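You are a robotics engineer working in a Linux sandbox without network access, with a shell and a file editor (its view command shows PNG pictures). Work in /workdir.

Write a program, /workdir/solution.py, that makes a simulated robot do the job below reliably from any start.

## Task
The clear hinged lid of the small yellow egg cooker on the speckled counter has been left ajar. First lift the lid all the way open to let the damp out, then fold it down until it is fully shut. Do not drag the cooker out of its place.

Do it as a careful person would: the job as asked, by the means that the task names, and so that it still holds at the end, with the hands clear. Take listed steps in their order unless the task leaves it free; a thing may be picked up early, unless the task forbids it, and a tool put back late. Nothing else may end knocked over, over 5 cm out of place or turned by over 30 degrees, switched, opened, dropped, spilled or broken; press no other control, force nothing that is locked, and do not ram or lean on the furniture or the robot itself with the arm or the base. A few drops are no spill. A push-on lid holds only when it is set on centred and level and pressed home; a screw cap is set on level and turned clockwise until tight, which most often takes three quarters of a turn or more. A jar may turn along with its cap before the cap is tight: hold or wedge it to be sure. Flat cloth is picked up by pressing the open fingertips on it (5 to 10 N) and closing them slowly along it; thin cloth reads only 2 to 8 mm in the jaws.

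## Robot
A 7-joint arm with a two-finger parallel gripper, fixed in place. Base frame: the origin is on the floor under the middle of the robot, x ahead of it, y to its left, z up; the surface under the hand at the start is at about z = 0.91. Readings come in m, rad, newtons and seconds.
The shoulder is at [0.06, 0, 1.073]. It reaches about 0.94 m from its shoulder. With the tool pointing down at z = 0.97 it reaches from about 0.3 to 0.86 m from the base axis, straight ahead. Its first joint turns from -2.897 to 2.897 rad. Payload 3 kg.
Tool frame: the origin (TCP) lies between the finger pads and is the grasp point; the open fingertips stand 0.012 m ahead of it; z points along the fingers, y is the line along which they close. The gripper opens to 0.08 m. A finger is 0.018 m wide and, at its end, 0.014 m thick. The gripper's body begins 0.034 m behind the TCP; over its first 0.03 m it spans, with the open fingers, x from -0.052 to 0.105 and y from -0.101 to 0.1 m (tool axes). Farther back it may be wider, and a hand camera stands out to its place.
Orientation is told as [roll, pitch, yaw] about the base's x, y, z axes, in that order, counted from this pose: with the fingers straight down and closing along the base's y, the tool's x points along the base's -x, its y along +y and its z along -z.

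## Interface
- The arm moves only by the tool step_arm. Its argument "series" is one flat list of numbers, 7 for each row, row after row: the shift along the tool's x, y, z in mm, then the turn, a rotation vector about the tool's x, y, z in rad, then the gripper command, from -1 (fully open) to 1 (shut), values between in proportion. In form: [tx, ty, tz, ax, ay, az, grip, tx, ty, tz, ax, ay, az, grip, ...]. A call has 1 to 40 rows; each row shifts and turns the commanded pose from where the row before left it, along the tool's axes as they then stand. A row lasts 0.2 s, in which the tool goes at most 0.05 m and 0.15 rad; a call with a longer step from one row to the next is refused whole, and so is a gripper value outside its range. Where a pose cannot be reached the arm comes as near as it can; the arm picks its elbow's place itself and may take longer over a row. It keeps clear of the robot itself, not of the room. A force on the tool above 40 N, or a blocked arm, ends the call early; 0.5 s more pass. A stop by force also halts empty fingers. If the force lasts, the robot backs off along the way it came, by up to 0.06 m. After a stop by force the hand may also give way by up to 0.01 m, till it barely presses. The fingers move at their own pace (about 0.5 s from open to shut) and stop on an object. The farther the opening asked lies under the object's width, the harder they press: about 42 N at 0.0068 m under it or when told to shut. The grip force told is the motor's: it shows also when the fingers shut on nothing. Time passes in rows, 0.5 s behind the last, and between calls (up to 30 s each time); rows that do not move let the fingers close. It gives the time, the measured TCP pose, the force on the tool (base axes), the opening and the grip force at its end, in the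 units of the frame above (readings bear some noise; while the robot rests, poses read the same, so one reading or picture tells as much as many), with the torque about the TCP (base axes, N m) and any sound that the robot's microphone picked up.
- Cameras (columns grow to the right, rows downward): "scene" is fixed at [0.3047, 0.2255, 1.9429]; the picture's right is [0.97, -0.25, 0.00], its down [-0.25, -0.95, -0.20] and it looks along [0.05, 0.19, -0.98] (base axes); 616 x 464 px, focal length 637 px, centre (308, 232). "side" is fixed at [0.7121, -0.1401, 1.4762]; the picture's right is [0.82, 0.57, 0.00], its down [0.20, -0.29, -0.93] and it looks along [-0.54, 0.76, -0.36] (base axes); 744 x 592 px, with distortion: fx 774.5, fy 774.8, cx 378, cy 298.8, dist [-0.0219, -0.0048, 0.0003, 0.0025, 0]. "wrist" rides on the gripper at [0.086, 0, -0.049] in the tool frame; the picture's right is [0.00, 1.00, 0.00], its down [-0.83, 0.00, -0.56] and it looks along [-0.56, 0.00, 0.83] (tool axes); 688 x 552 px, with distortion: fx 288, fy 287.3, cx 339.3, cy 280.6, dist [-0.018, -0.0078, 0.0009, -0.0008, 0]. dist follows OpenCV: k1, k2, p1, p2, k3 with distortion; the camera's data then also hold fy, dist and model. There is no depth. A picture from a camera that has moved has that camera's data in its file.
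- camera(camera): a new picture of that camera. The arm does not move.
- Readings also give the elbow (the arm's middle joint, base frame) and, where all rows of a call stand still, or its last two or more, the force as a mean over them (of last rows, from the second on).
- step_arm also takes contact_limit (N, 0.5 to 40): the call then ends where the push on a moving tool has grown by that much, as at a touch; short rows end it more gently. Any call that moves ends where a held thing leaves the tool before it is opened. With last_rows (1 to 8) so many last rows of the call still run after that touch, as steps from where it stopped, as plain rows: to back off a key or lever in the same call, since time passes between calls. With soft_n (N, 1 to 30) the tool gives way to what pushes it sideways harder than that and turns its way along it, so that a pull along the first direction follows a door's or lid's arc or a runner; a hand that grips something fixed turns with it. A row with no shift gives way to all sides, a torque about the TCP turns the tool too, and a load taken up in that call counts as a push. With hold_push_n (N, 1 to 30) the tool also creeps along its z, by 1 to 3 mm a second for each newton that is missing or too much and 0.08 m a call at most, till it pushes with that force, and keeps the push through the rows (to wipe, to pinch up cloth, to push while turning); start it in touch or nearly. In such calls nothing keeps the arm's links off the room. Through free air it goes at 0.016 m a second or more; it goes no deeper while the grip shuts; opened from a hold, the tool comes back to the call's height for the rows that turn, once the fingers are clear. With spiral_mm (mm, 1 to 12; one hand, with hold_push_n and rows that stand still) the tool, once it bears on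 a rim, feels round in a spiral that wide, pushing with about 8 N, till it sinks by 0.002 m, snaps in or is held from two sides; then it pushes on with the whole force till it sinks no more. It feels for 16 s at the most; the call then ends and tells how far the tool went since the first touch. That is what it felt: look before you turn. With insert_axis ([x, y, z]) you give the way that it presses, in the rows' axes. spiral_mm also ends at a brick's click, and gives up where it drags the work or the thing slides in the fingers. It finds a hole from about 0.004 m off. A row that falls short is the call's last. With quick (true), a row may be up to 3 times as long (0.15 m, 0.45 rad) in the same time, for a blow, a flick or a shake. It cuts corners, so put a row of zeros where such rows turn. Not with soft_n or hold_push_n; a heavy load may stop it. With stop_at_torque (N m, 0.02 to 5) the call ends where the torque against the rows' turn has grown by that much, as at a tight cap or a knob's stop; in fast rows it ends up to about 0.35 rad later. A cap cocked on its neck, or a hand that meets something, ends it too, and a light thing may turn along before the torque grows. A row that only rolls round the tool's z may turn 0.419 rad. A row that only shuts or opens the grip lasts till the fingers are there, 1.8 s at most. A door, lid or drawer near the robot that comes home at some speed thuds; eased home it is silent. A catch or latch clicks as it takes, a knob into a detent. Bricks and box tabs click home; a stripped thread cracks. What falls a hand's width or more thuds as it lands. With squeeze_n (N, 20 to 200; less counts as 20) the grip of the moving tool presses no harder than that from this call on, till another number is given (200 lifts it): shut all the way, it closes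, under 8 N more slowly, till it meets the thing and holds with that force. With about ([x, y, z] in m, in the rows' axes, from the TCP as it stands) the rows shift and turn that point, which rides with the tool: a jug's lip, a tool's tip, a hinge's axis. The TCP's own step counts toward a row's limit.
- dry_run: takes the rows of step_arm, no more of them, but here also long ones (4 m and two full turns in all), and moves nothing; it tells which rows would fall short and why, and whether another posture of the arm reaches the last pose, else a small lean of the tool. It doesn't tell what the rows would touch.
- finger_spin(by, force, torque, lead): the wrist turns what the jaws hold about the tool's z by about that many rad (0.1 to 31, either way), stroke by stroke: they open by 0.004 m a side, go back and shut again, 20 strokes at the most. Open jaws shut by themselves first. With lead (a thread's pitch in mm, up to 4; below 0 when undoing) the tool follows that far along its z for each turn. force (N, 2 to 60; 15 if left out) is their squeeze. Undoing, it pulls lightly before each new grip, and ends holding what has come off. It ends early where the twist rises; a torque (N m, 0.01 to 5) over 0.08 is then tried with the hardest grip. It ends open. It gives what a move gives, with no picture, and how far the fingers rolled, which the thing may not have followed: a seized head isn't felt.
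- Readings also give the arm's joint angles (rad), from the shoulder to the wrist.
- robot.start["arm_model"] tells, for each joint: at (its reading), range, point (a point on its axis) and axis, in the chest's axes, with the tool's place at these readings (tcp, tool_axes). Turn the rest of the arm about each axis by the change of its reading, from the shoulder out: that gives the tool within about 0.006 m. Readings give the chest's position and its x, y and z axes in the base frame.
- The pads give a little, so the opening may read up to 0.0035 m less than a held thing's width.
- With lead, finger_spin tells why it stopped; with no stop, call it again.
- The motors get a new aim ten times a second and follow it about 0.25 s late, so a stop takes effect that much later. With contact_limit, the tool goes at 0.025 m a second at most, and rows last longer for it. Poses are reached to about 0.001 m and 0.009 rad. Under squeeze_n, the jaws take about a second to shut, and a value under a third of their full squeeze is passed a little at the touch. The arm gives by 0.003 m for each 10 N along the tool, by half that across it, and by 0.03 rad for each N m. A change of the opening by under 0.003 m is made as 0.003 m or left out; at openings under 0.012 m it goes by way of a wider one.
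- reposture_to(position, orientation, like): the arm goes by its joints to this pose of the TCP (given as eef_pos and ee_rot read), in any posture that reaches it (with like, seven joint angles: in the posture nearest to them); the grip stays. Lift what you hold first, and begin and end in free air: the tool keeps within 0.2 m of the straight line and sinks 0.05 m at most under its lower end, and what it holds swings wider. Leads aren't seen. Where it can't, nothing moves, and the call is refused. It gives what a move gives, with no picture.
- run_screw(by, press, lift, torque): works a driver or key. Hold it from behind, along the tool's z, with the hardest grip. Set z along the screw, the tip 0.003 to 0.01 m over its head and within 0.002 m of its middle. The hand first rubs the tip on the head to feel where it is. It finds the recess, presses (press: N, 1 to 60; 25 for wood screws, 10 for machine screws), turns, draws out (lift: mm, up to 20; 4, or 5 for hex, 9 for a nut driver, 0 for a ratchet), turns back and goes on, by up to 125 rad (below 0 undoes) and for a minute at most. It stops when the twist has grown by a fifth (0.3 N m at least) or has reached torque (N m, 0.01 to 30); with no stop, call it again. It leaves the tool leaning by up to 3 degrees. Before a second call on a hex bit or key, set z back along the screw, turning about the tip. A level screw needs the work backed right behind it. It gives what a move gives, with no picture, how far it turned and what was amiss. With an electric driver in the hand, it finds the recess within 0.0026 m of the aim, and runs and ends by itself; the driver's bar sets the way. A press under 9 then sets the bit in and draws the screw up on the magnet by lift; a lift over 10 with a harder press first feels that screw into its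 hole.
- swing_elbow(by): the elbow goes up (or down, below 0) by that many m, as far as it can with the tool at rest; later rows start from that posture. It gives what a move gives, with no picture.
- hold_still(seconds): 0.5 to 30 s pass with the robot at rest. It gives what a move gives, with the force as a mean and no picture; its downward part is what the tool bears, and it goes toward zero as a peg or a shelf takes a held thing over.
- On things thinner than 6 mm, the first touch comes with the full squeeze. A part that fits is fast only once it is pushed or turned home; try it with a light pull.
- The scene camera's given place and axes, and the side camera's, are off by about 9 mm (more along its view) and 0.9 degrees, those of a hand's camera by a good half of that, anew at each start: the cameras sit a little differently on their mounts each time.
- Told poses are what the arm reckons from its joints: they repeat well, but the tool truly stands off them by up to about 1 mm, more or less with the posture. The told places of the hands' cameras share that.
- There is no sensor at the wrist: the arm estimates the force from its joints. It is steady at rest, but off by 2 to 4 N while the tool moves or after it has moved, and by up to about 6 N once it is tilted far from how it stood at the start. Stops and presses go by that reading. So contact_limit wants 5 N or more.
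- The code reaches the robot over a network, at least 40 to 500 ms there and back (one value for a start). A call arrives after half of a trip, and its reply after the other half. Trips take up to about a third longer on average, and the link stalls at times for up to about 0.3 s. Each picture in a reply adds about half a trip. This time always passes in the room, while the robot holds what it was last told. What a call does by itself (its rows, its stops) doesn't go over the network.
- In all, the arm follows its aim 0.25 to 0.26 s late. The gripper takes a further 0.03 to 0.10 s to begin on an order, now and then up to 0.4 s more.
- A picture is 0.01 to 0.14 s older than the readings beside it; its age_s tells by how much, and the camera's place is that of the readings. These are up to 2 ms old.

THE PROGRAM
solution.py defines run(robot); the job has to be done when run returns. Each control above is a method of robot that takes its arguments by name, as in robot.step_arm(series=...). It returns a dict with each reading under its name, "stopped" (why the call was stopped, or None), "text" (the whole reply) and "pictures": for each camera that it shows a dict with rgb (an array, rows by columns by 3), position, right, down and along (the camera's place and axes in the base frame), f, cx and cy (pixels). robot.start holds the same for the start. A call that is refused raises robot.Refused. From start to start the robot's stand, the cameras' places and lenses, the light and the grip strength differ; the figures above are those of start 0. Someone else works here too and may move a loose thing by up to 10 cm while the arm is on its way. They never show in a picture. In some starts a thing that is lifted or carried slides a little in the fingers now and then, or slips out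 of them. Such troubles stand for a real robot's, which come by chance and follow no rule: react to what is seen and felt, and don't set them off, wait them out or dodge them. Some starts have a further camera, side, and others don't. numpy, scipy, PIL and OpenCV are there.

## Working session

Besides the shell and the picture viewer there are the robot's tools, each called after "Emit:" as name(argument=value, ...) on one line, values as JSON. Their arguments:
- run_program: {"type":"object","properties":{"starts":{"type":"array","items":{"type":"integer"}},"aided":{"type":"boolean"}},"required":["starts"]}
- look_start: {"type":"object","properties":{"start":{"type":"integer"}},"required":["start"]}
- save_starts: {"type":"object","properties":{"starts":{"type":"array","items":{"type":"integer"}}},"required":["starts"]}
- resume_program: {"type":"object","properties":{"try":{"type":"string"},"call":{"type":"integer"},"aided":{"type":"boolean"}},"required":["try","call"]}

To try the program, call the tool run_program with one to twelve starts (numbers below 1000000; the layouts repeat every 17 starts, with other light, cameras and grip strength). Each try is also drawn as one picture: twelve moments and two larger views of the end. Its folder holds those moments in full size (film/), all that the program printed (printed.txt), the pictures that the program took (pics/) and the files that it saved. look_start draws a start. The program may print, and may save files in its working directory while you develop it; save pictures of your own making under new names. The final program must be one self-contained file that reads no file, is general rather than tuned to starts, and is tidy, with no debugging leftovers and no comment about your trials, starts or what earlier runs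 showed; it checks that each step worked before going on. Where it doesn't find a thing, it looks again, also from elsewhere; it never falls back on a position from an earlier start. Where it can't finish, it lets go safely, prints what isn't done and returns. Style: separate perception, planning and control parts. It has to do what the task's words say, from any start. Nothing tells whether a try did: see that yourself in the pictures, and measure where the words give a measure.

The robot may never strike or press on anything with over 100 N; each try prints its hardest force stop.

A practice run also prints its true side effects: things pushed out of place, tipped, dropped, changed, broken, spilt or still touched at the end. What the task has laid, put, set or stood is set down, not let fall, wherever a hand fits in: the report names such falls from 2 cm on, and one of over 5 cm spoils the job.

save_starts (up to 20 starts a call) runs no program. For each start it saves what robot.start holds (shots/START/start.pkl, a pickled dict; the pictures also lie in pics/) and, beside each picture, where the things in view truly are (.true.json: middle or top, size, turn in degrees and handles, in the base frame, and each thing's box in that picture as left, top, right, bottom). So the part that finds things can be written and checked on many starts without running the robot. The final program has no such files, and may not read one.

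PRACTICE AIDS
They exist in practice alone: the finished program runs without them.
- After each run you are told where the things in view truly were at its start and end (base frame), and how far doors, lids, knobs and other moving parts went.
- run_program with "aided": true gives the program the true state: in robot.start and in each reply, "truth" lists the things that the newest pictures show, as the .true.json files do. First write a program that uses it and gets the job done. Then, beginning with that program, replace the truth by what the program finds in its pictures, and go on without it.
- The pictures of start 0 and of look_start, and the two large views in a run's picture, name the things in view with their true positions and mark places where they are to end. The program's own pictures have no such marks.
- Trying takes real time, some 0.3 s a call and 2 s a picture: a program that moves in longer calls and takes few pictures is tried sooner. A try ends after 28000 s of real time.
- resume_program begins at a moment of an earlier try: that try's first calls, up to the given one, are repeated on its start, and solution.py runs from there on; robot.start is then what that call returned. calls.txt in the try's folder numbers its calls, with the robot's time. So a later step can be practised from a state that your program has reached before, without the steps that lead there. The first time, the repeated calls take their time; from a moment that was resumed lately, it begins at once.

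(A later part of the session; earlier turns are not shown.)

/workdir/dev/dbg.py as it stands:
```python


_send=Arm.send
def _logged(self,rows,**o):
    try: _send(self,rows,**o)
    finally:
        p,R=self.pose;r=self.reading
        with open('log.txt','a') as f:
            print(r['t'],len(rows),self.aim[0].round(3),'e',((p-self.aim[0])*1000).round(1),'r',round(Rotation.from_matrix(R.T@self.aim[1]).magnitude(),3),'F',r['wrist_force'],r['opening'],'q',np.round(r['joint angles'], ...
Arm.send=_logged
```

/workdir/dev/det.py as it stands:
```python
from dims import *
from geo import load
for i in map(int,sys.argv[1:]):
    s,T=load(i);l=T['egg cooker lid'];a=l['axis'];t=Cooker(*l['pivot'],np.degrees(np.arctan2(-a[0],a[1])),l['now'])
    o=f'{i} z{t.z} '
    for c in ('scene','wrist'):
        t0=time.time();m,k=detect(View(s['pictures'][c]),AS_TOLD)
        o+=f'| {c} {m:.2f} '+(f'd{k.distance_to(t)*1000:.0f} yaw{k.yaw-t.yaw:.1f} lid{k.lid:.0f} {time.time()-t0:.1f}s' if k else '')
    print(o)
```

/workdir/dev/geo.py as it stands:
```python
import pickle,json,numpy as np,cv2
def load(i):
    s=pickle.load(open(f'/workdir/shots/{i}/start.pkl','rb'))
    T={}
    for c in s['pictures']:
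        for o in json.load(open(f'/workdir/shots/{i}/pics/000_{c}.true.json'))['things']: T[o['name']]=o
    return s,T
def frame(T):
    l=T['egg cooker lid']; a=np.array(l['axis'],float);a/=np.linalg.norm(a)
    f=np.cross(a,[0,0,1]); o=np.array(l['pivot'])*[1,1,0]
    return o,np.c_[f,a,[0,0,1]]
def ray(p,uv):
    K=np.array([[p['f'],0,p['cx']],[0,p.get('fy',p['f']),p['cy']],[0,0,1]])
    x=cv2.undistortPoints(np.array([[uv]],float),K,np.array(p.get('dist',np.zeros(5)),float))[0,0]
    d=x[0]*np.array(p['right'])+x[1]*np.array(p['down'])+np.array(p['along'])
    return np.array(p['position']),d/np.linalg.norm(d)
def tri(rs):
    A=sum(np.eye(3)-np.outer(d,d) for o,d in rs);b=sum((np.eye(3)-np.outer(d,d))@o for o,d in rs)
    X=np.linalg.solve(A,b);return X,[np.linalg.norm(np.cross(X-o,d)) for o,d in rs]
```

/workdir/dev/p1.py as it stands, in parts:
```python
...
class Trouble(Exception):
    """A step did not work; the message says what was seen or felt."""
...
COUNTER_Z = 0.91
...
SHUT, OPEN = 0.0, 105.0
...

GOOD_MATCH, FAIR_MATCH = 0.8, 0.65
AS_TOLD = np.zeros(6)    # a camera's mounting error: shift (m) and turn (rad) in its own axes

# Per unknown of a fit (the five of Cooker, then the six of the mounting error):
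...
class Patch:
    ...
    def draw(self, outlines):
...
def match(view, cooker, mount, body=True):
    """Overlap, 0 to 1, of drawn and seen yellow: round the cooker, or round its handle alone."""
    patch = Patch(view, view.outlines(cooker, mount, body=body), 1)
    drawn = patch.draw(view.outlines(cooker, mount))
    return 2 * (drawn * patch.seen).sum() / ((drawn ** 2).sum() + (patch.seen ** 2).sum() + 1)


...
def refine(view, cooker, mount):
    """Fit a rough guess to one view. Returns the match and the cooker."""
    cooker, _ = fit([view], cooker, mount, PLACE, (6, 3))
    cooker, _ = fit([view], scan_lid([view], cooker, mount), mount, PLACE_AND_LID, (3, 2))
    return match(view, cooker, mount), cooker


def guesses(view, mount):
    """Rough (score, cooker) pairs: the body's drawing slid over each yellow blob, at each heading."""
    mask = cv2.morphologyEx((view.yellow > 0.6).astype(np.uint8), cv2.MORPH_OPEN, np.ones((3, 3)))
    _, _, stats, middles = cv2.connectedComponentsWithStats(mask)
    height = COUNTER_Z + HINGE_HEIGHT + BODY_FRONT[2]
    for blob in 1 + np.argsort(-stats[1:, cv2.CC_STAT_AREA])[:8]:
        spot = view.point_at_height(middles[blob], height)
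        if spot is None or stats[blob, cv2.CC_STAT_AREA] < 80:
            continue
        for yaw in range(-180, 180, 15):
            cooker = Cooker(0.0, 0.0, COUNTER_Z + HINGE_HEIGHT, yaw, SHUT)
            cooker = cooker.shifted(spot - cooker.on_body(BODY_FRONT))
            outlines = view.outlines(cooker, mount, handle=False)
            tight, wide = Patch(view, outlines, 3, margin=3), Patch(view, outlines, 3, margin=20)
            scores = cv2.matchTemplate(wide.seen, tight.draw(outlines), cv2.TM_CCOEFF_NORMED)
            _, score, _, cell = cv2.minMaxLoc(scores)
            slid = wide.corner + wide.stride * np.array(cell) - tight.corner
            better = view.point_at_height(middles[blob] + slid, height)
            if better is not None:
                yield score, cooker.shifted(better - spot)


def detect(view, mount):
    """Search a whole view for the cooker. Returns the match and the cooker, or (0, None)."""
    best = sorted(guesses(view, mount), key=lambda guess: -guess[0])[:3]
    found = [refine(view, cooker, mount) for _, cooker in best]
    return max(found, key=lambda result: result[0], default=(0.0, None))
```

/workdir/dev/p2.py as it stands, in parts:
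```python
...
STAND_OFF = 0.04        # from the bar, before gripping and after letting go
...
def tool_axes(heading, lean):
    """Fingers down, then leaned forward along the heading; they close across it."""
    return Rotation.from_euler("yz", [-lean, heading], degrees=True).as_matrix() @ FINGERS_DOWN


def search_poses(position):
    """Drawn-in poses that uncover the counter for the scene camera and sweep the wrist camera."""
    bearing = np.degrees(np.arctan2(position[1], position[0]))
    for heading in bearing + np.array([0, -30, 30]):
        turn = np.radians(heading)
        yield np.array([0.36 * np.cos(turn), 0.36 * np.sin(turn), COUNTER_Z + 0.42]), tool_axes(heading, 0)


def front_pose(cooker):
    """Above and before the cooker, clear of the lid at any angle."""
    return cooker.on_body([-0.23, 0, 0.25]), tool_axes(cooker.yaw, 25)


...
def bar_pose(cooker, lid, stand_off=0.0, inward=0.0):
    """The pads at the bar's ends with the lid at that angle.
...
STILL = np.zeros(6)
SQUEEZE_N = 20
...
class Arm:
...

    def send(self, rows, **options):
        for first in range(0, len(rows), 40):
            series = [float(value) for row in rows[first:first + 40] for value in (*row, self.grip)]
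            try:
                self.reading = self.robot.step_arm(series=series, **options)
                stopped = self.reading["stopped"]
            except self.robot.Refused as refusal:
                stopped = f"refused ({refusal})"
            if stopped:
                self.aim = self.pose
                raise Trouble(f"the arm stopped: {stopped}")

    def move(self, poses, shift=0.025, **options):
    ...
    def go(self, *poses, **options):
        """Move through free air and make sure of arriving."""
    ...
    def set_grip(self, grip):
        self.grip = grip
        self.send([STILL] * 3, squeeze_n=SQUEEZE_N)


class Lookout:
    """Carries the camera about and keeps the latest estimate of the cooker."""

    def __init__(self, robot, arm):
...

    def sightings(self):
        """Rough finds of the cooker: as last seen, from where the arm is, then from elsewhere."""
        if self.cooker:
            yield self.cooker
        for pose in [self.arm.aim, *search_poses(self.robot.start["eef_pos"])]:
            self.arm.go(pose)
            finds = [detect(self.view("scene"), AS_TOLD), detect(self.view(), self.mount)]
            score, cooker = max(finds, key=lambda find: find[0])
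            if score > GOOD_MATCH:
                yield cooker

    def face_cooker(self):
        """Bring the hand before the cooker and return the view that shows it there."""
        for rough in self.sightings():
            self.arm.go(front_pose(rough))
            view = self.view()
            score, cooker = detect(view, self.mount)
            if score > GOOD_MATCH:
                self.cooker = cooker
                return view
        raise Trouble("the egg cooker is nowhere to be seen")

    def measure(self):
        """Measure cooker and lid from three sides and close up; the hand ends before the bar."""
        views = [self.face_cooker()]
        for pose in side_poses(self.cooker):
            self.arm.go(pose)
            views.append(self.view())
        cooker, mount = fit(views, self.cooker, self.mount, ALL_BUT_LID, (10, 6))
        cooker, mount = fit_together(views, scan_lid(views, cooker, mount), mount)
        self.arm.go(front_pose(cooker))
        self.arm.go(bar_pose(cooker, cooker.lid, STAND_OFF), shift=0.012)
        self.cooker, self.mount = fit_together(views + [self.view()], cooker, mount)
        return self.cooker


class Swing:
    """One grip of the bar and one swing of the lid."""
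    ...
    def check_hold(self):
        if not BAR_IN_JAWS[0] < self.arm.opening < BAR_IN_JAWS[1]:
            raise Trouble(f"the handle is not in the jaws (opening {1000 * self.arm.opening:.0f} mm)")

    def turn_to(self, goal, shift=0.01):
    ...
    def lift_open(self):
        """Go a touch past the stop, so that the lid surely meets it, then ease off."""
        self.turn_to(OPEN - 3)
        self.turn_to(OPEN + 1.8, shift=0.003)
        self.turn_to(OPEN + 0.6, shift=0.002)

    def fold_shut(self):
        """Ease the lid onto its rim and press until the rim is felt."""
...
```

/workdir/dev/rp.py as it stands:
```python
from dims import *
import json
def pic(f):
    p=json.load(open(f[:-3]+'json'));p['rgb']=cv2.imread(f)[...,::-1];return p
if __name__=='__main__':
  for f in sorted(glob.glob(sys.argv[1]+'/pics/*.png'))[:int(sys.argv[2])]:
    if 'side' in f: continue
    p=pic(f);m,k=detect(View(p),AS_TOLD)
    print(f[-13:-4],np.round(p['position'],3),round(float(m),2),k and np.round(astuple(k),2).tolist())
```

```bash
cd /workdir && python - <<'E'
def sub(path,old,new):
    s=open(path).read();assert s.count(old)==1,(path,old,s.count(old));open(path,'w').write(s.replace(old,new))
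p='dev/p1.py'
sub(p,'''GOOD_MATCH, FAIR_MATCH = 0.8, 0.65
''','''GOOD_MATCH, FAIR_MATCH = 0.8, 0.65
WORK_RADIUS = 1.05       # yellow that lies farther from the robot is not looked into
''')
sub(p,'''    return match(view, cooker, mount), cooker


def guesses''','''    return match(view, cooker, mount), replace(cooker, lid=np.clip(cooker.lid, SHUT, OPEN))


def guesses''')
sub(p,'''        if spot is None or stats[blob, cv2.CC_STAT_AREA] < 80:
''','''        if spot is None or np.hypot(*spot[:2]) > WORK_RADIUS or stats[blob, cv2.CC_STAT_AREA] < 80:
''')
sub(p,'''            scores = cv2.matchTemplate(wide.seen, tight.draw(outlines), cv2.TM_CCOEFF_NORMED)
            _, score, _, cell = cv2.minMaxLoc(scores)
''','''            drawing = tight.draw(outlines)
            if drawing.std() < 0.1:    # a blank drawing would match anything
                continue
            _, score, _, cell = cv2.minMaxLoc(cv2.matchTemplate(wide.seen, drawing, cv2.TM_CCOEFF_NORMED))
''')
sub(p,'''def detect(view, mount):
    """Search a whole view for the cooker. Returns the match and the cooker, or (0, None)."""
    best = sorted(guesses(view, mount), key=lambda guess: -guess[0])[:3]
    found = [refine(view, cooker, mount) for _, cooker in best]
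''','''def detect(view, mount, expected=None):
    """Search a whole view for the cooker. Returns the match and the cooker, or (0, None)."""
    ranked = [cooker for _, cooker in sorted(guesses(view, mount), key=lambda guess: -guess[0])]
    found = [refine(view, cooker, mount) for cooker in [expected, *ranked[:3]] if cooker]
''')
p='dev/p2.py'
sub(p,'''def search_poses(position):
    """Drawn-in poses that uncover the counter for the scene camera and sweep the wrist camera."""
    bearing = np.degrees(np.arctan2(position[1], position[0]))
    for heading in bearing + np.array([0, -30, 30]):
        turn = np.radians(heading)
        yield np.array([0.36 * np.cos(turn), 0.36 * np.sin(turn), COUNTER_Z + 0.42]), tool_axes(heading, 0)
''','''def search_poses():
    """Drawn in, before the robot: they uncover the counter and sweep the wrist camera over it."""
    for heading in (0, 40, -40):
        turn = np.radians(heading)
        yield np.array([0.4 * np.cos(turn), 0.4 * np.sin(turn), COUNTER_Z + 0.42]), tool_axes(heading, 0)
''')
sub(p,'''    def send(self, rows, **options):
        for first in range(0, len(rows), 40):
            series = [float(value) for row in rows[first:first + 40] for value in (*row, self.grip)]
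            try:
                self.reading = self.robot.step_arm(series=series, **options)
                stopped = self.reading["stopped"]
            except self.robot.Refused as refusal:
                stopped = f"refused ({refusal})"
            if stopped:
                self.aim = self.pose
                raise Trouble(f"the arm stopped: {stopped}")
''','''    def call(self, control, **arguments):
        """Run one of the robot's controls; a refusal, a stop or a leaning link is trouble."""
        try:
            self.reading = control(**arguments)
            leaning = [line for line in self.reading["text"].splitlines() if "leant on" in line]
            amiss = self.reading["stopped"] or "; ".join(leaning)
        except self.robot.Refused as refusal:
            amiss = f"refused ({refusal})"
        if amiss:
            self.aim = self.pose
            raise Trouble(f"a move went wrong: {amiss}")

    def send(self, rows, **options):
        for first in range(0, len(rows), 40):
            series = [float(value) for row in rows[first:first + 40] for value in (*row, self.grip)]
            self.call(self.robot.step_arm, series=series, **options)
''')
sub(p,'''        self.send([STILL] * 3, squeeze_n=SQUEEZE_N)
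''','''        self.send([STILL] * 3, squeeze_n=SQUEEZE_N)

    def raise_elbow(self):
        """A high elbow keeps the links off the counter and the joints off their limits."""
        self.call(self.robot.swing_elbow, by=0.2)
''')
sub(p,'''    def sightings(self):
        """Rough finds of the cooker: as last seen, from where the arm is, then from elsewhere."""
        if self.cooker:
            yield self.cooker
        for pose in [self.arm.aim, *search_poses(self.robot.start["eef_pos"])]:
            self.arm.go(pose)
            finds = [detect(self.view("scene"), AS_TOLD), detect(self.view(), self.mount)]
            score, cooker = max(finds, key=lambda find: find[0])
            if score > GOOD_MATCH:
                yield cooker
''','''    def glance(self):
        """The cooker as the scene or the wrist camera shows it now, or None."""
        finds = [detect(self.view("scene"), AS_TOLD), detect(self.view(), self.mount)]
        score, cooker = max(finds, key=lambda find: find[0])
        return cooker if score > GOOD_MATCH else None

    def sightings(self):
        """Tries at finding the cooker: as last seen, from where the arm is, then from elsewhere."""
        yield self.cooker
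        yield self.glance()
        for pose in search_poses():
            self.arm.go(pose)
            yield self.glance()
''')
sub(p,'''        for rough in self.sightings():
            self.arm.go(front_pose(rough))
            view = self.view()
            score, cooker = detect(view, self.mount)
''','''        for rough in filter(None, self.sightings()):
            self.arm.go(front_pose(rough))
            view = self.view()
            score, cooker = detect(view, self.mount, expected=rough)
''')
sub(p,'''        self.arm.go(front_pose(cooker))
        self.arm.go(bar_pose(cooker, cooker.lid, STAND_OFF), shift=0.012)
''','''        self.arm.go(front_pose(cooker))
        self.arm.raise_elbow()
        self.arm.go(bar_pose(cooker, cooker.lid, STAND_OFF), shift=0.012)
''')
E
(python dev/rp.py runs/008_start110 24 > /tmp/a.txt &  python dev/det.py $(seq 0 12) > /tmp/b.txt & python dev/det.py $(seq 13 24) > /tmp/c.txt & python dev/det.py $(seq 25 36) > /tmp/d.txt; wait); cat /tmp/a.txt /tmp/b.txt /tmp/c.txt /tmp/d.txt
```

```text
000_scene [0.342 0.265 1.956] 0.95 [0.47, 0.54, 0.98, 46.62, 30.0]
000_wrist [-0.055  0.436  1.394] 0.99 [0.49, 0.53, 0.98, 45.61, 29.42]
002_scene [0.342 0.265 1.956] 0.95 [0.47, 0.54, 0.98, 46.6, 29.98]
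003_wrist [-0.055  0.436  1.394] 0.98 [0.49, 0.53, 0.98, 45.51, 29.44]
006_wrist [0.263 0.294 1.237] 0.99 [0.49, 0.53, 0.98, 45.83, 29.17]
008_wrist [0.393 0.216 1.228] 0.98 [0.49, 0.53, 0.98, 46.38, 29.35]
011_wrist [0.182 0.424 1.229] 0.98 [0.5, 0.53, 0.98, 44.84, 28.9]
015_wrist [0.302 0.329 1.137] 0.98 [0.49, 0.53, 0.98, 45.78, 28.58]
030_wrist [0.263 0.289 1.237] 0.99 [0.5, 0.53, 0.98, 45.68, 105.0]
033_scene [0.342 0.265 1.956] 0.85 [0.47, 0.54, 0.98, 44.88, 105.0]
034_wrist [0.263 0.289 1.237] 0.99 [0.5, 0.53, 0.98, 45.66, 105.0]
036_wrist [0.235 0.311 1.236] 0.99 [0.5, 0.53, 0.98, 45.13, 105.0]
039_scene [0.342 0.265 1.956] 0.94 [0.47, 0.54, 0.98, 44.98, 105.0]
040_wrist [0.018 0.274 1.379] 0.98 [0.48, 0.53, 0.98, 45.53, 98.09]
043_wrist [0.262 0.289 1.236] 0.99 [0.5, 0.53, 0.98, 45.66, 105.0]
045_scene [0.342 0.265 1.956] 0.93 [0.47, 0.54, 0.98, 44.99, 105.0]
046_wrist [0.152 0.229 1.378] 0.98 [0.49, 0.53, 0.98, 45.28, 95.58]
048_wrist [0.262 0.29  1.236] 0.99 [0.5, 0.53, 0.98, 45.62, 105.0]
054_wrist [0.262 0.289 1.238] 0.99 [0.5, 0.53, 0.98, 45.61, 105.0]
056_scene [0.342 0.265 1.956] 0.86 [0.47, 0.54, 0.98, 44.91, 105.0]
057_wrist [0.262 0.289 1.238] 0.99 [0.5, 0.53, 0.98, 45.6, 105.0]
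059_wrist [0.235 0.311 1.237] 0.99 [0.5, 0.53, 0.98, 45.19, 105.0]
062_scene [0.342 0.265 1.956] 0.94 [0.47, 0.54, 0.98, 44.99, 105.0]
0 z0.978 | scene 0.97 d14 yaw0.1 lid29 1.1s| wrist 0.97 d9 yaw0.7 lid31 0.6s
1 z0.978 | scene 0.97 d16 yaw-0.1 lid31 0.5s| wrist 0.99 d1 yaw0.1 lid31 0.5s
2 z0.978 | scene 0.98 d17 yaw-0.2 lid30 0.8s| wrist 0.99 d3 yaw0.7 lid30 0.9s
3 z0.978 | scene 0.96 d12 yaw0.7 lid30 1.0s| wrist 0.98 d2 yaw1.2 lid30 1.2s
4 z0.978 | scene 0.98 d3 yaw1.2 lid30 1.0s| wrist 0.98 d1 yaw-0.3 lid31 1.1s
5 z0.978 | scene 0.97 d22 yaw0.4 lid31 1.1s| wrist 0.95 d5 yaw-0.6 lid31 1.1s
6 z0.978 | scene 0.98 d15 yaw0.6 lid30 1.0s| wrist 0.97 d9 yaw0.7 lid31 1.1s
7 z0.978 | scene 0.98 d11 yaw0.0 lid30 0.9s| wrist 0.98 d2 yaw-0.3 lid30 1.5s
8 z0.978 | scene 0.96 d8 yaw0.8 lid30 1.4s| wrist 0.98 d4 yaw0.6 lid30 1.0s
9 z0.978 | scene 0.95 d3 yaw1.5 lid31 1.4s| wrist 0.99 d6 yaw-0.3 lid30 0.9s
10 z0.978 | scene 0.98 d26 yaw1.0 lid30 0.9s| wrist 0.98 d7 yaw-0.0 lid30 1.3s
11 z0.978 | scene 0.56 d291 yaw-106.2 lid5 1.3s| wrist 0.97 d9 yaw1.8 lid31 0.9s
12 z0.978 | scene 0.97 d13 yaw0.9 lid29 0.6s| wrist 0.98 d3 yaw0.6 lid31 0.5s
13 z0.978 | scene 0.97 d12 yaw0.1 lid30 1.0s| wrist 0.99 d16 yaw1.2 lid30 1.3s
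14 z0.978 | scene 0.95 d10 yaw0.5 lid30 1.3s| wrist 0.98 d9 yaw0.9 lid30 1.1s
15 z0.978 | scene 0.95 d12 yaw1.6 lid31 1.0s| wrist 0.98 d8 yaw0.6 lid30 0.7s
16 z0.978 | scene 0.95 d19 yaw1.1 lid31 0.9s| wrist 0.97 d5 yaw1.1 lid30 0.9s
17 z0.978 | scene 0.97 d15 yaw0.6 lid31 1.0s| wrist 0.98 d4 yaw0.6 lid30 0.9s
18 z0.978 | scene 0.96 d18 yaw1.6 lid31 1.2s| wrist 0.98 d7 yaw0.6 lid30 0.9s
19 z0.978 | scene 0.95 d10 yaw-0.4 lid30 1.2s| wrist 0.98 d5 yaw0.4 lid30 0.9s
20 z0.978 | scene 0.97 d17 yaw0.3 lid29 0.5s| wrist 0.98 d4 yaw0.1 lid30 1.3s
21 z0.978 | scene 0.96 d13 yaw0.7 lid31 1.1s| wrist 0.96 d14 yaw0.5 lid30 1.5s
22 z0.978 | scene 0.95 d13 yaw0.4 lid30 0.6s| wrist 0.98 d10 yaw0.4 lid30 1.0s
23 z0.978 | scene 0.96 d21 yaw0.3 lid30 1.1s| wrist 0.99 d6 yaw0.1 lid31 0.9s
24 z0.978 | scene 0.96 d7 yaw0.7 lid30 1.0s| wrist 0.99 d3 yaw0.1 lid30 0.9s
25 z0.978 | scene 0.95 d20 yaw0.7 lid30 1.4s| wrist 0.99 d6 yaw1.2 lid30 1.9s
26 z0.978 | scene 0.97 d12 yaw0.1 lid30 0.7s| wrist 0.98 d5 yaw0.3 lid31 0.8s
27 z0.978 | scene 0.97 d11 yaw1.2 lid31 1.1s| wrist 0.98 d10 yaw1.0 lid31 1.1s
28 z0.978 | scene 0.97 d9 yaw0.1 lid31 1.1s| wrist 0.98 d5 yaw0.0 lid30 1.0s
29 z0.978 | scene 0.97 d22 yaw-0.3 lid29 0.9s| wrist 0.99 d3 yaw0.8 lid30 1.0s
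30 z0.978 | scene 0.96 d10 yaw0.1 lid30 1.0s| wrist 0.99 d9 yaw1.0 lid30 1.3s
31 z0.978 | scene 0.95 d5 yaw0.4 lid29 1.3s| wrist 0.97 d15 yaw3.2 lid31 1.6s
32 z0.978 | scene 0.95 d11 yaw0.4 lid29 0.9s| wrist 0.99 d5 yaw0.1 lid30 1.5s
33 z0.978 | scene 0.97 d12 yaw-0.2 lid30 1.1s| wrist 0.99 d9 yaw0.2 lid0 1.2s
34 z0.978 | scene 0.96 d7 yaw1.0 lid30 0.9s| wrist 0.99 d4 yaw0.5 lid31 1.2s
35 z0.978 | scene 0.97 d12 yaw0.2 lid30 1.1s| wrist 0.98 d5 yaw0.9 lid30 1.0s
36 z0.978 | scene 0.97 d11 yaw0.5 lid29 0.8s| wrist 0.99 d7 yaw0.2 lid30 0.4s
```

```bash
cd /workdir && cat > dev/inject.py <<'E'


_n=dict(glance=0,lift=0,shut=0,blind=False)
_glance=Lookout.glance
def _g(self):
    _n['glance']+=1
    c=_glance(self)
    print('glance',_n['glance'],c and np.round(astuple(c),3))
    return c if _n['glance']%4==0 else None
Lookout.glance=_g
_sight=Lookout.sightings
def _s(self):
    g=_sight(self)
    if _n['blind']:
        _n['blind']=False
        self.arm.go(front_pose(next(g)))
    yield from g
Lookout.sightings=_s
def _lift(self):
    _n['lift']+=1
    print('lift from',round(self.lid,1))
    if _n['lift']==1:
        self.turn_to(62);self.arm.set_grip(-1.0);self.check_hold()
    Swing.lift_open(self);_n['blind']=True
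def _shut(self):
    _n['shut']+=1
    print('shut from',round(self.lid,1))
    if _n['shut']==1: self.turn_to(3)
    else: Swing.fold_shut(self)
STEPS=[STEPS[0][:3]+(_lift,),STEPS[1][:3]+(_shut,)]
E
cat dev/p1.py dev/p2.py dev/dbg.py dev/inject.py > solution.py && python -c "import solution"
```

```text
(no output)
```

Emit:
run_program(starts=[110,1,2,3])

```text
start 110: the program ran to its end; ended at 240 s after 106 calls; force stops 0; side effects: none; picture: runs/013_start110/film.png
truly, at the start (base frame, m): egg cooker lid middle [0.455, 0.483, 1.066], turned to 30.0 degrees (shut 0.0, open 105.0); batter jug middle [0.158, 0.403, 0.975], turned -165.0 degrees; waffle iron lid middle [0.194, 0.618, 1.001], turned to -0.0 degrees (shut 0.0, open 100.0); waffle iron switch middle [0.122, 0.511, 0.931], slid to -0.0 (shut 0.0, open 0.012)
truly, at the end (base frame, m): egg cooker lid middle [0.428, 0.456, 1.026], turned to -0.0 degrees (shut 0.0, open 105.0); egg cooker start button middle [0.384, 0.372, 0.948], slid to -0.0 (shut 0.0, open 0.003); jar sealer door middle [0.547, 0.215, 1.066], turned to 0.0 degrees (shut 0.0, open 110.0); egg middle [0.293, 0.279, 0.931], turned -135.0 degrees; batter jug middle [0.158, 0.403, 0.975], turned -165.0 degrees; egg middle [0.336, 0.237, 0.931], turned -135.0 degrees; egg cooker middle [0.425, 0.453, 0.945], turned -44.0 degrees; jar sealer middle [0.608, 0.283, 1.035], turned -45.0 degrees; waffle iron lid middle [0.194, 0.618, 1.001], turned to -0.0 degrees (shut 0.0, open 100.0); waffle iron switch middle [0.122, 0.511, 0.931], slid to -0.0 (shut 0.0, open 0.012); waffle iron middle [0.197, 0.621, 0.951], turned -45.0 degrees; jar sealer seal button middle [0.586, 0.183, 0.947], slid to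 -0.0 (shut 0.0, open 0.003)
truly, parts that move: egg cooker lid turns from 0 (shut) to 105 (open) degrees: 30 at the start, -0 to 105 on the way, -0 at the end; waffle iron lid turns from 0 (shut) to 100 (open) degrees: -0 at the start, -0 to -0 on the way, -0 at the end; waffle iron switch slides from 0 (shut) to 12 (open) mm: -0 at the start, -0 to -0 on the way, -0 at the end; jar sealer door turns from 0 (shut) to 110 (open) degrees: 0 at the start, 0 to 0 on the way, 0 at the end; egg cooker start button slides from 0 (shut) to 3 (open) mm: -0 at the start, -0 to -0 on the way, -0 at the end; jar sealer seal button slides from 0 (shut) to 3 (open) mm: -0 at the start, -0 to -0 on the way, -0 at the end; appliance counter middle drawer slides from 0 (shut) to 421 (open) mm: 0 at the start, 0 to 0 on the way, 0 at the end
glance 1 [ 0.494  0.528  0.978 45.56  29.42 ]
Trouble: a move went wrong: stopped in row 1: the arm was blocked (arm near the robot's body); the commanded pose is now the measured one.
glance 2 [ 0.494  0.528  0.978 45.555 29.427]
Trouble: a move went wrong: stopped in row 2: the arm was blocked (arm near the robot's body); the commanded pose is now the measured one.
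glance 3 [ 0.494  0.527  0.978 45.329 29.494]
glance 4 [ 0.498  0.522  0.978 46.025 27.5  ]
lift from 30.0
Trouble: the handle is not in the jaws (opening 80 mm).
lift from 62.2
glance 5 [  0.493   0.522   0.978  45.84  105.   ]
glance 6 [ 0.491  0.521  0.978 46.059 27.5  ]
glance 7 [  0.492   0.521   0.978  45.851 105.   ]
glance 8 [  0.467   0.541   0.978  45.145 105.   ]
Done: lift the lid all the way open (lid seen at 105.8 degrees, cooker 1 mm from where it was first measured).
shut from 105.8
shut from 3.3
Done: fold the lid fully shut (lid seen at 0.1 degrees, cooker 2 mm from where it was first measured).

start 1: the program ran to its end; ended at 193 s after 106 calls; force stops 0; side effects: none; picture: runs/013_start1/film.png
truly, at the start (base frame, m): egg cooker lid middle [0.763, 0.07, 1.066], turned to 30.0 degrees (shut 0.0, open 105.0); jar sealer door middle [0.639, -0.185, 1.066], turned to 0.0 degrees (shut 0.0, open 110.0)
truly, at the end (base frame, m): egg cooker lid middle [0.725, 0.07, 1.026], turned to -0.0 degrees (shut 0.0, open 105.0); egg cooker start button middle [0.635, 0.042, 0.948], slid to -0.0 (shut 0.0, open 0.003); jar sealer door middle [0.639, -0.185, 1.066], turned to 0.0 degrees (shut 0.0, open 110.0); egg middle [0.505, 0.04, 0.931], turned -180.0 degrees; batter jug middle [0.497, 0.223, 0.975], turned 150.0 degrees; egg middle [0.505, -0.02, 0.931], turned -180.0 degrees; egg cooker middle [0.722, 0.07, 0.945], turned -89.0 degrees; jar sealer middle [0.73, -0.18, 1.035], turned -90.0 degrees; waffle iron lid middle [0.674, 0.35, 1.001], turned to -0.0 degrees (shut 0.0, open 100.0); waffle iron switch middle [0.547, 0.325, 0.931], slid to -0.0 (shut 0.0, open 0.012); waffle iron middle [0.678, 0.35,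 0.951], turned -90.0 degrees; jar sealer seal button middle [0.644, -0.235, 0.947], slid to -0.0 (shut 0.0, open 0.003)
truly, parts that move: egg cooker lid turns from 0 (shut) to 105 (open) degrees: 30 at the start, -0 to 105 on the way, -0 at the end; jar sealer door turns from 0 (shut) to 110 (open) degrees: 0 at the start, 0 to 0 on the way, 0 at the end; egg cooker start button slides from 0 (shut) to 3 (open) mm: -0 at the start, -0 to -0 on the way, -0 at the end; waffle iron lid turns from 0 (shut) to 100 (open) degrees: -0 at the start, -0 to -0 on the way, -0 at the end; waffle iron switch slides from 0 (shut) to 12 (open) mm: -0 at the start, -0 to -0 on the way, -0 at the end; jar sealer seal button slides from 0 (shut) to 3 (open) mm: -0 at the start, -0 to -0 on the way, -0 at the end; appliance counter middle drawer slides from 0 (shut) to 421 (open) mm: 0 at the start, 0 to 0 on the way, 0 at the end
glance 1 [ 0.817  0.071  0.978  0.108 30.975]
glance 2 [ 0.817  0.069  0.978  0.505 30.814]
glance 3 [ 0.818  0.066  0.978  0.194 30.459]
glance 4 [ 0.822  0.055  0.978 -0.079 30.946]
lift from 30.1
Trouble: the handle is not in the jaws (opening 80 mm).
lift from 62.3
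glance 5 [8.18000e-01 7.10000e-02 9.78000e-01 1.47000e-01 1.03912e+02]
glance 6 [8.18000e-01 7.10000e-02 9.78000e-01 1.59000e-01 1.04929e+02]
glance 7 [8.18000e-01 7.00000e-02 9.78000e-01 2.30000e-02 1.04009e+02]
glance 8 [ 0.82   0.072  0.978  0.462 20.   ]
Done: lift the lid all the way open (lid seen at 105.3 degrees, cooker 1 mm from where it was first measured).
shut from 105.3
shut from 3.4
Done: fold the lid fully shut (lid seen at 0.1 degrees, cooker 1 mm from where it was first measured).

start 2: the program ran to its end; ended at 216 s after 104 calls; force stops 0; side effects: none; picture: runs/013_start2/film.png
truly, at the start (base frame, m): egg cooker lid middle [0.713, 0.02, 1.066], turned to 30.0 degrees (shut 0.0, open 105.0); jar sealer door middle [0.589, -0.235, 1.066], turned to 0.0 degrees (shut 0.0, open 110.0); egg middle [0.455, -0.07, 0.931], turned -180.0 degrees
truly, at the end (base frame, m): egg cooker lid middle [0.676, 0.019, 1.026], turned to -0.0 degrees (shut 0.0, open 105.0); egg cooker start button middle [0.585, -0.009, 0.948], slid to -0.0 (shut 0.0, open 0.003); jar sealer door middle [0.589, -0.235, 1.066], turned to 0.0 degrees (shut 0.0, open 110.0); egg middle [0.455, -0.01, 0.931], turned -180.0 degrees; batter jug middle [0.447, 0.173, 0.975], turned 150.0 degrees; egg middle [0.455, -0.07, 0.931], turned -180.0 degrees; egg cooker middle [0.672, 0.019, 0.945], turned -89.0 degrees; jar sealer middle [0.68, -0.23, 1.035], turned -90.0 degrees; waffle iron lid middle [0.625, 0.3, 1.001], turned to -0.0 degrees (shut 0.0, open 100.0); waffle iron switch middle [0.498, 0.275, 0.931], slid to -0.0 (shut 0.0, open 0.012); waffle iron middle [0.629, 0.3, 0.951], turned -90.0 degrees; jar sealer seal button middle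 [0.593, -0.285, 0.947], slid to -0.0 (shut 0.0, open 0.003)
truly, parts that move: egg cooker lid turns from 0 (shut) to 105 (open) degrees: 30 at the start, -0 to 105 on the way, -0 at the end; jar sealer door turns from 0 (shut) to 110 (open) degrees: 0 at the start, 0 to 0 on the way, 0 at the end; egg cooker start button slides from 0 (shut) to 3 (open) mm: -0 at the start, -0 to -0 on the way, -0 at the end; waffle iron switch slides from 0 (shut) to 12 (open) mm: -0 at the start, -0 to -0 on the way, -0 at the end; waffle iron lid turns from 0 (shut) to 100 (open) degrees: -0 at the start, -0 to -0 on the way, -0 at the end; jar sealer seal button slides from 0 (shut) to 3 (open) mm: -0 at the start, -0 to -0 on the way, -0 at the end; appliance counter middle drawer slides from 0 (shut) to 421 (open) mm: 0 at the start, 0 to 0 on the way, 0 at the end
glance 1 [7.6600e-01 2.2000e-02 9.7800e-01 6.2400e-01 3.0388e+01]
glance 2 [7.6700e-01 2.2000e-02 9.7800e-01 5.5800e-01 3.0302e+01]
glance 3 [7.7300e-01 2.1000e-02 9.7800e-01 8.1800e-01 3.0553e+01]
glance 4 [7.6400e-01 2.3000e-02 9.7800e-01 6.6700e-01 3.0438e+01]
lift from 30.0
Trouble: the handle is not in the jaws (opening 80 mm).
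lift from 62.4
glance 5 [7.68e-01 2.20e-02 9.78e-01 1.18e+00 1.05e+02]
glance 6 [7.68000e-01 2.20000e-02 9.78000e-01 1.29800e+00 1.04959e+02]
glance 7 [7.700e-01 2.100e-02 9.780e-01 1.034e+00 5.500e+01]
glance 8 [7.660e-01 2.200e-02 9.780e-01 1.476e+00 4.250e+01]
Done: lift the lid all the way open (lid seen at 105.7 degrees, cooker 2 mm from where it was first measured).
shut from 105.7
shut from 3.3
Done: fold the lid fully shut (lid seen at 0.0 degrees, cooker 2 mm from where it was first measured).

start 3: the program ran to its end; ended at 217 s after 105 calls; force stops 0; side effects: none; picture: runs/013_start3/film.png
truly, at the start (base frame, m): egg cooker lid middle [0.713, -0.03, 1.066], turned to 30.0 degrees (shut 0.0, open 105.0); batter jug middle [0.447, 0.123, 0.975], turned 150.0 degrees; waffle iron lid middle [0.624, 0.25, 1.001], turned to -0.0 degrees (shut 0.0, open 100.0); waffle iron switch middle [0.497, 0.225, 0.931], slid to -0.0 (shut 0.0, open 0.012); waffle iron middle [0.628, 0.25, 0.951], turned -90.0 degrees; soda flask middle [0.64, 0.46, 1.012], turned -90.0 degrees
truly, at the end (base frame, m): egg cooker lid middle [0.674, -0.029, 1.026], turned to -0.0 degrees (shut 0.0, open 105.0); egg cooker start button middle [0.585, -0.061, 0.948], slid to -0.0 (shut 0.0, open 0.003); jar sealer door middle [0.589, -0.285, 1.066], turned to 0.0 degrees (shut 0.0, open 110.0); egg middle [0.455, -0.06, 0.931], turned -180.0 degrees; batter jug middle [0.447, 0.123, 0.975], turned 150.0 degrees; egg middle [0.455, -0.12, 0.931], turned -180.0 degrees; egg cooker middle [0.67, -0.029, 0.945], turned -87.0 degrees; jar sealer middle [0.68, -0.28, 1.035], turned -90.0 degrees; waffle iron lid middle [0.624, 0.25, 1.001], turned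 to -0.0 degrees (shut 0.0, open 100.0); waffle iron switch middle [0.497, 0.225, 0.931], slid to -0.0 (shut 0.0, open 0.012); jar sealer seal button middle [0.594, -0.335, 0.947], slid to -0.0 (shut 0.0, open 0.003); waffle iron middle [0.628, 0.25, 0.951], turned -90.0 degrees; mug middle [0.795, -0.034, 1.564], turned -90.0 degrees
truly, parts that move: egg cooker lid turns from 0 (shut) to 105 (open) degrees: 30 at the start, -0 to 105 on the way, -0 at the end; waffle iron lid turns from 0 (shut) to 100 (open) degrees: -0 at the start, -0 to -0 on the way, -0 at the end; waffle iron switch slides from 0 (shut) to 12 (open) mm: -0 at the start, -0 to -0 on the way, -0 at the end; egg cooker start button slides from 0 (shut) to 3 (open) mm: -0 at the start, -0 to -0 on the way, -0 at the end; jar sealer door turns from 0 (shut) to 110 (open) degrees: 0 at the start, 0 to 0 on the way, 0 at the end; jar sealer seal button slides from 0 (shut) to 3 (open) mm: -0 at the start, -0 to -0 on the way, -0 at the end; appliance counter middle drawer slides from 0 (shut) to 421 (open) mm: 0 at the start, 0 to 0 on the way, 0 at the end
glance 1 [ 7.6900e-01 -2.7000e-02  9.7800e-01  1.3200e+00  3.0455e+01]
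glance 2 [ 7.67e-01 -2.90e-02  9.78e-01  3.89e-01  3.02e+01]
glance 3 [ 7.7000e-01 -3.0000e-02  9.7800e-01  6.6800e-01  3.0085e+01]
glance 4 [ 7.6400e-01 -2.9000e-02  9.7800e-01  6.8300e-01  3.0184e+01]
lift from 30.3
Trouble: the handle is not in the jaws (opening 80 mm).
lift from 62.3
glance 5 [ 7.66e-01 -3.00e-02  9.78e-01  8.09e-01  1.05e+02]
glance 6 [ 7.65e-01 -3.10e-02  9.78e-01  6.01e-01  1.05e+02]
glance 7 [ 7.670e-01 -3.100e-02  9.780e-01  1.231e+00  3.250e+01]
glance 8 [ 7.66000e-01 -2.70000e-02  9.78000e-01  9.72000e-01  1.02364e+02]
Done: lift the lid all the way open (lid seen at 105.8 degrees, cooker 2 mm from where it was first measured).
shut from 105.8
shut from 3.5
Done: fold the lid fully shut (lid seen at 0.1 degrees, cooker 6 mm from where it was first measured).
```

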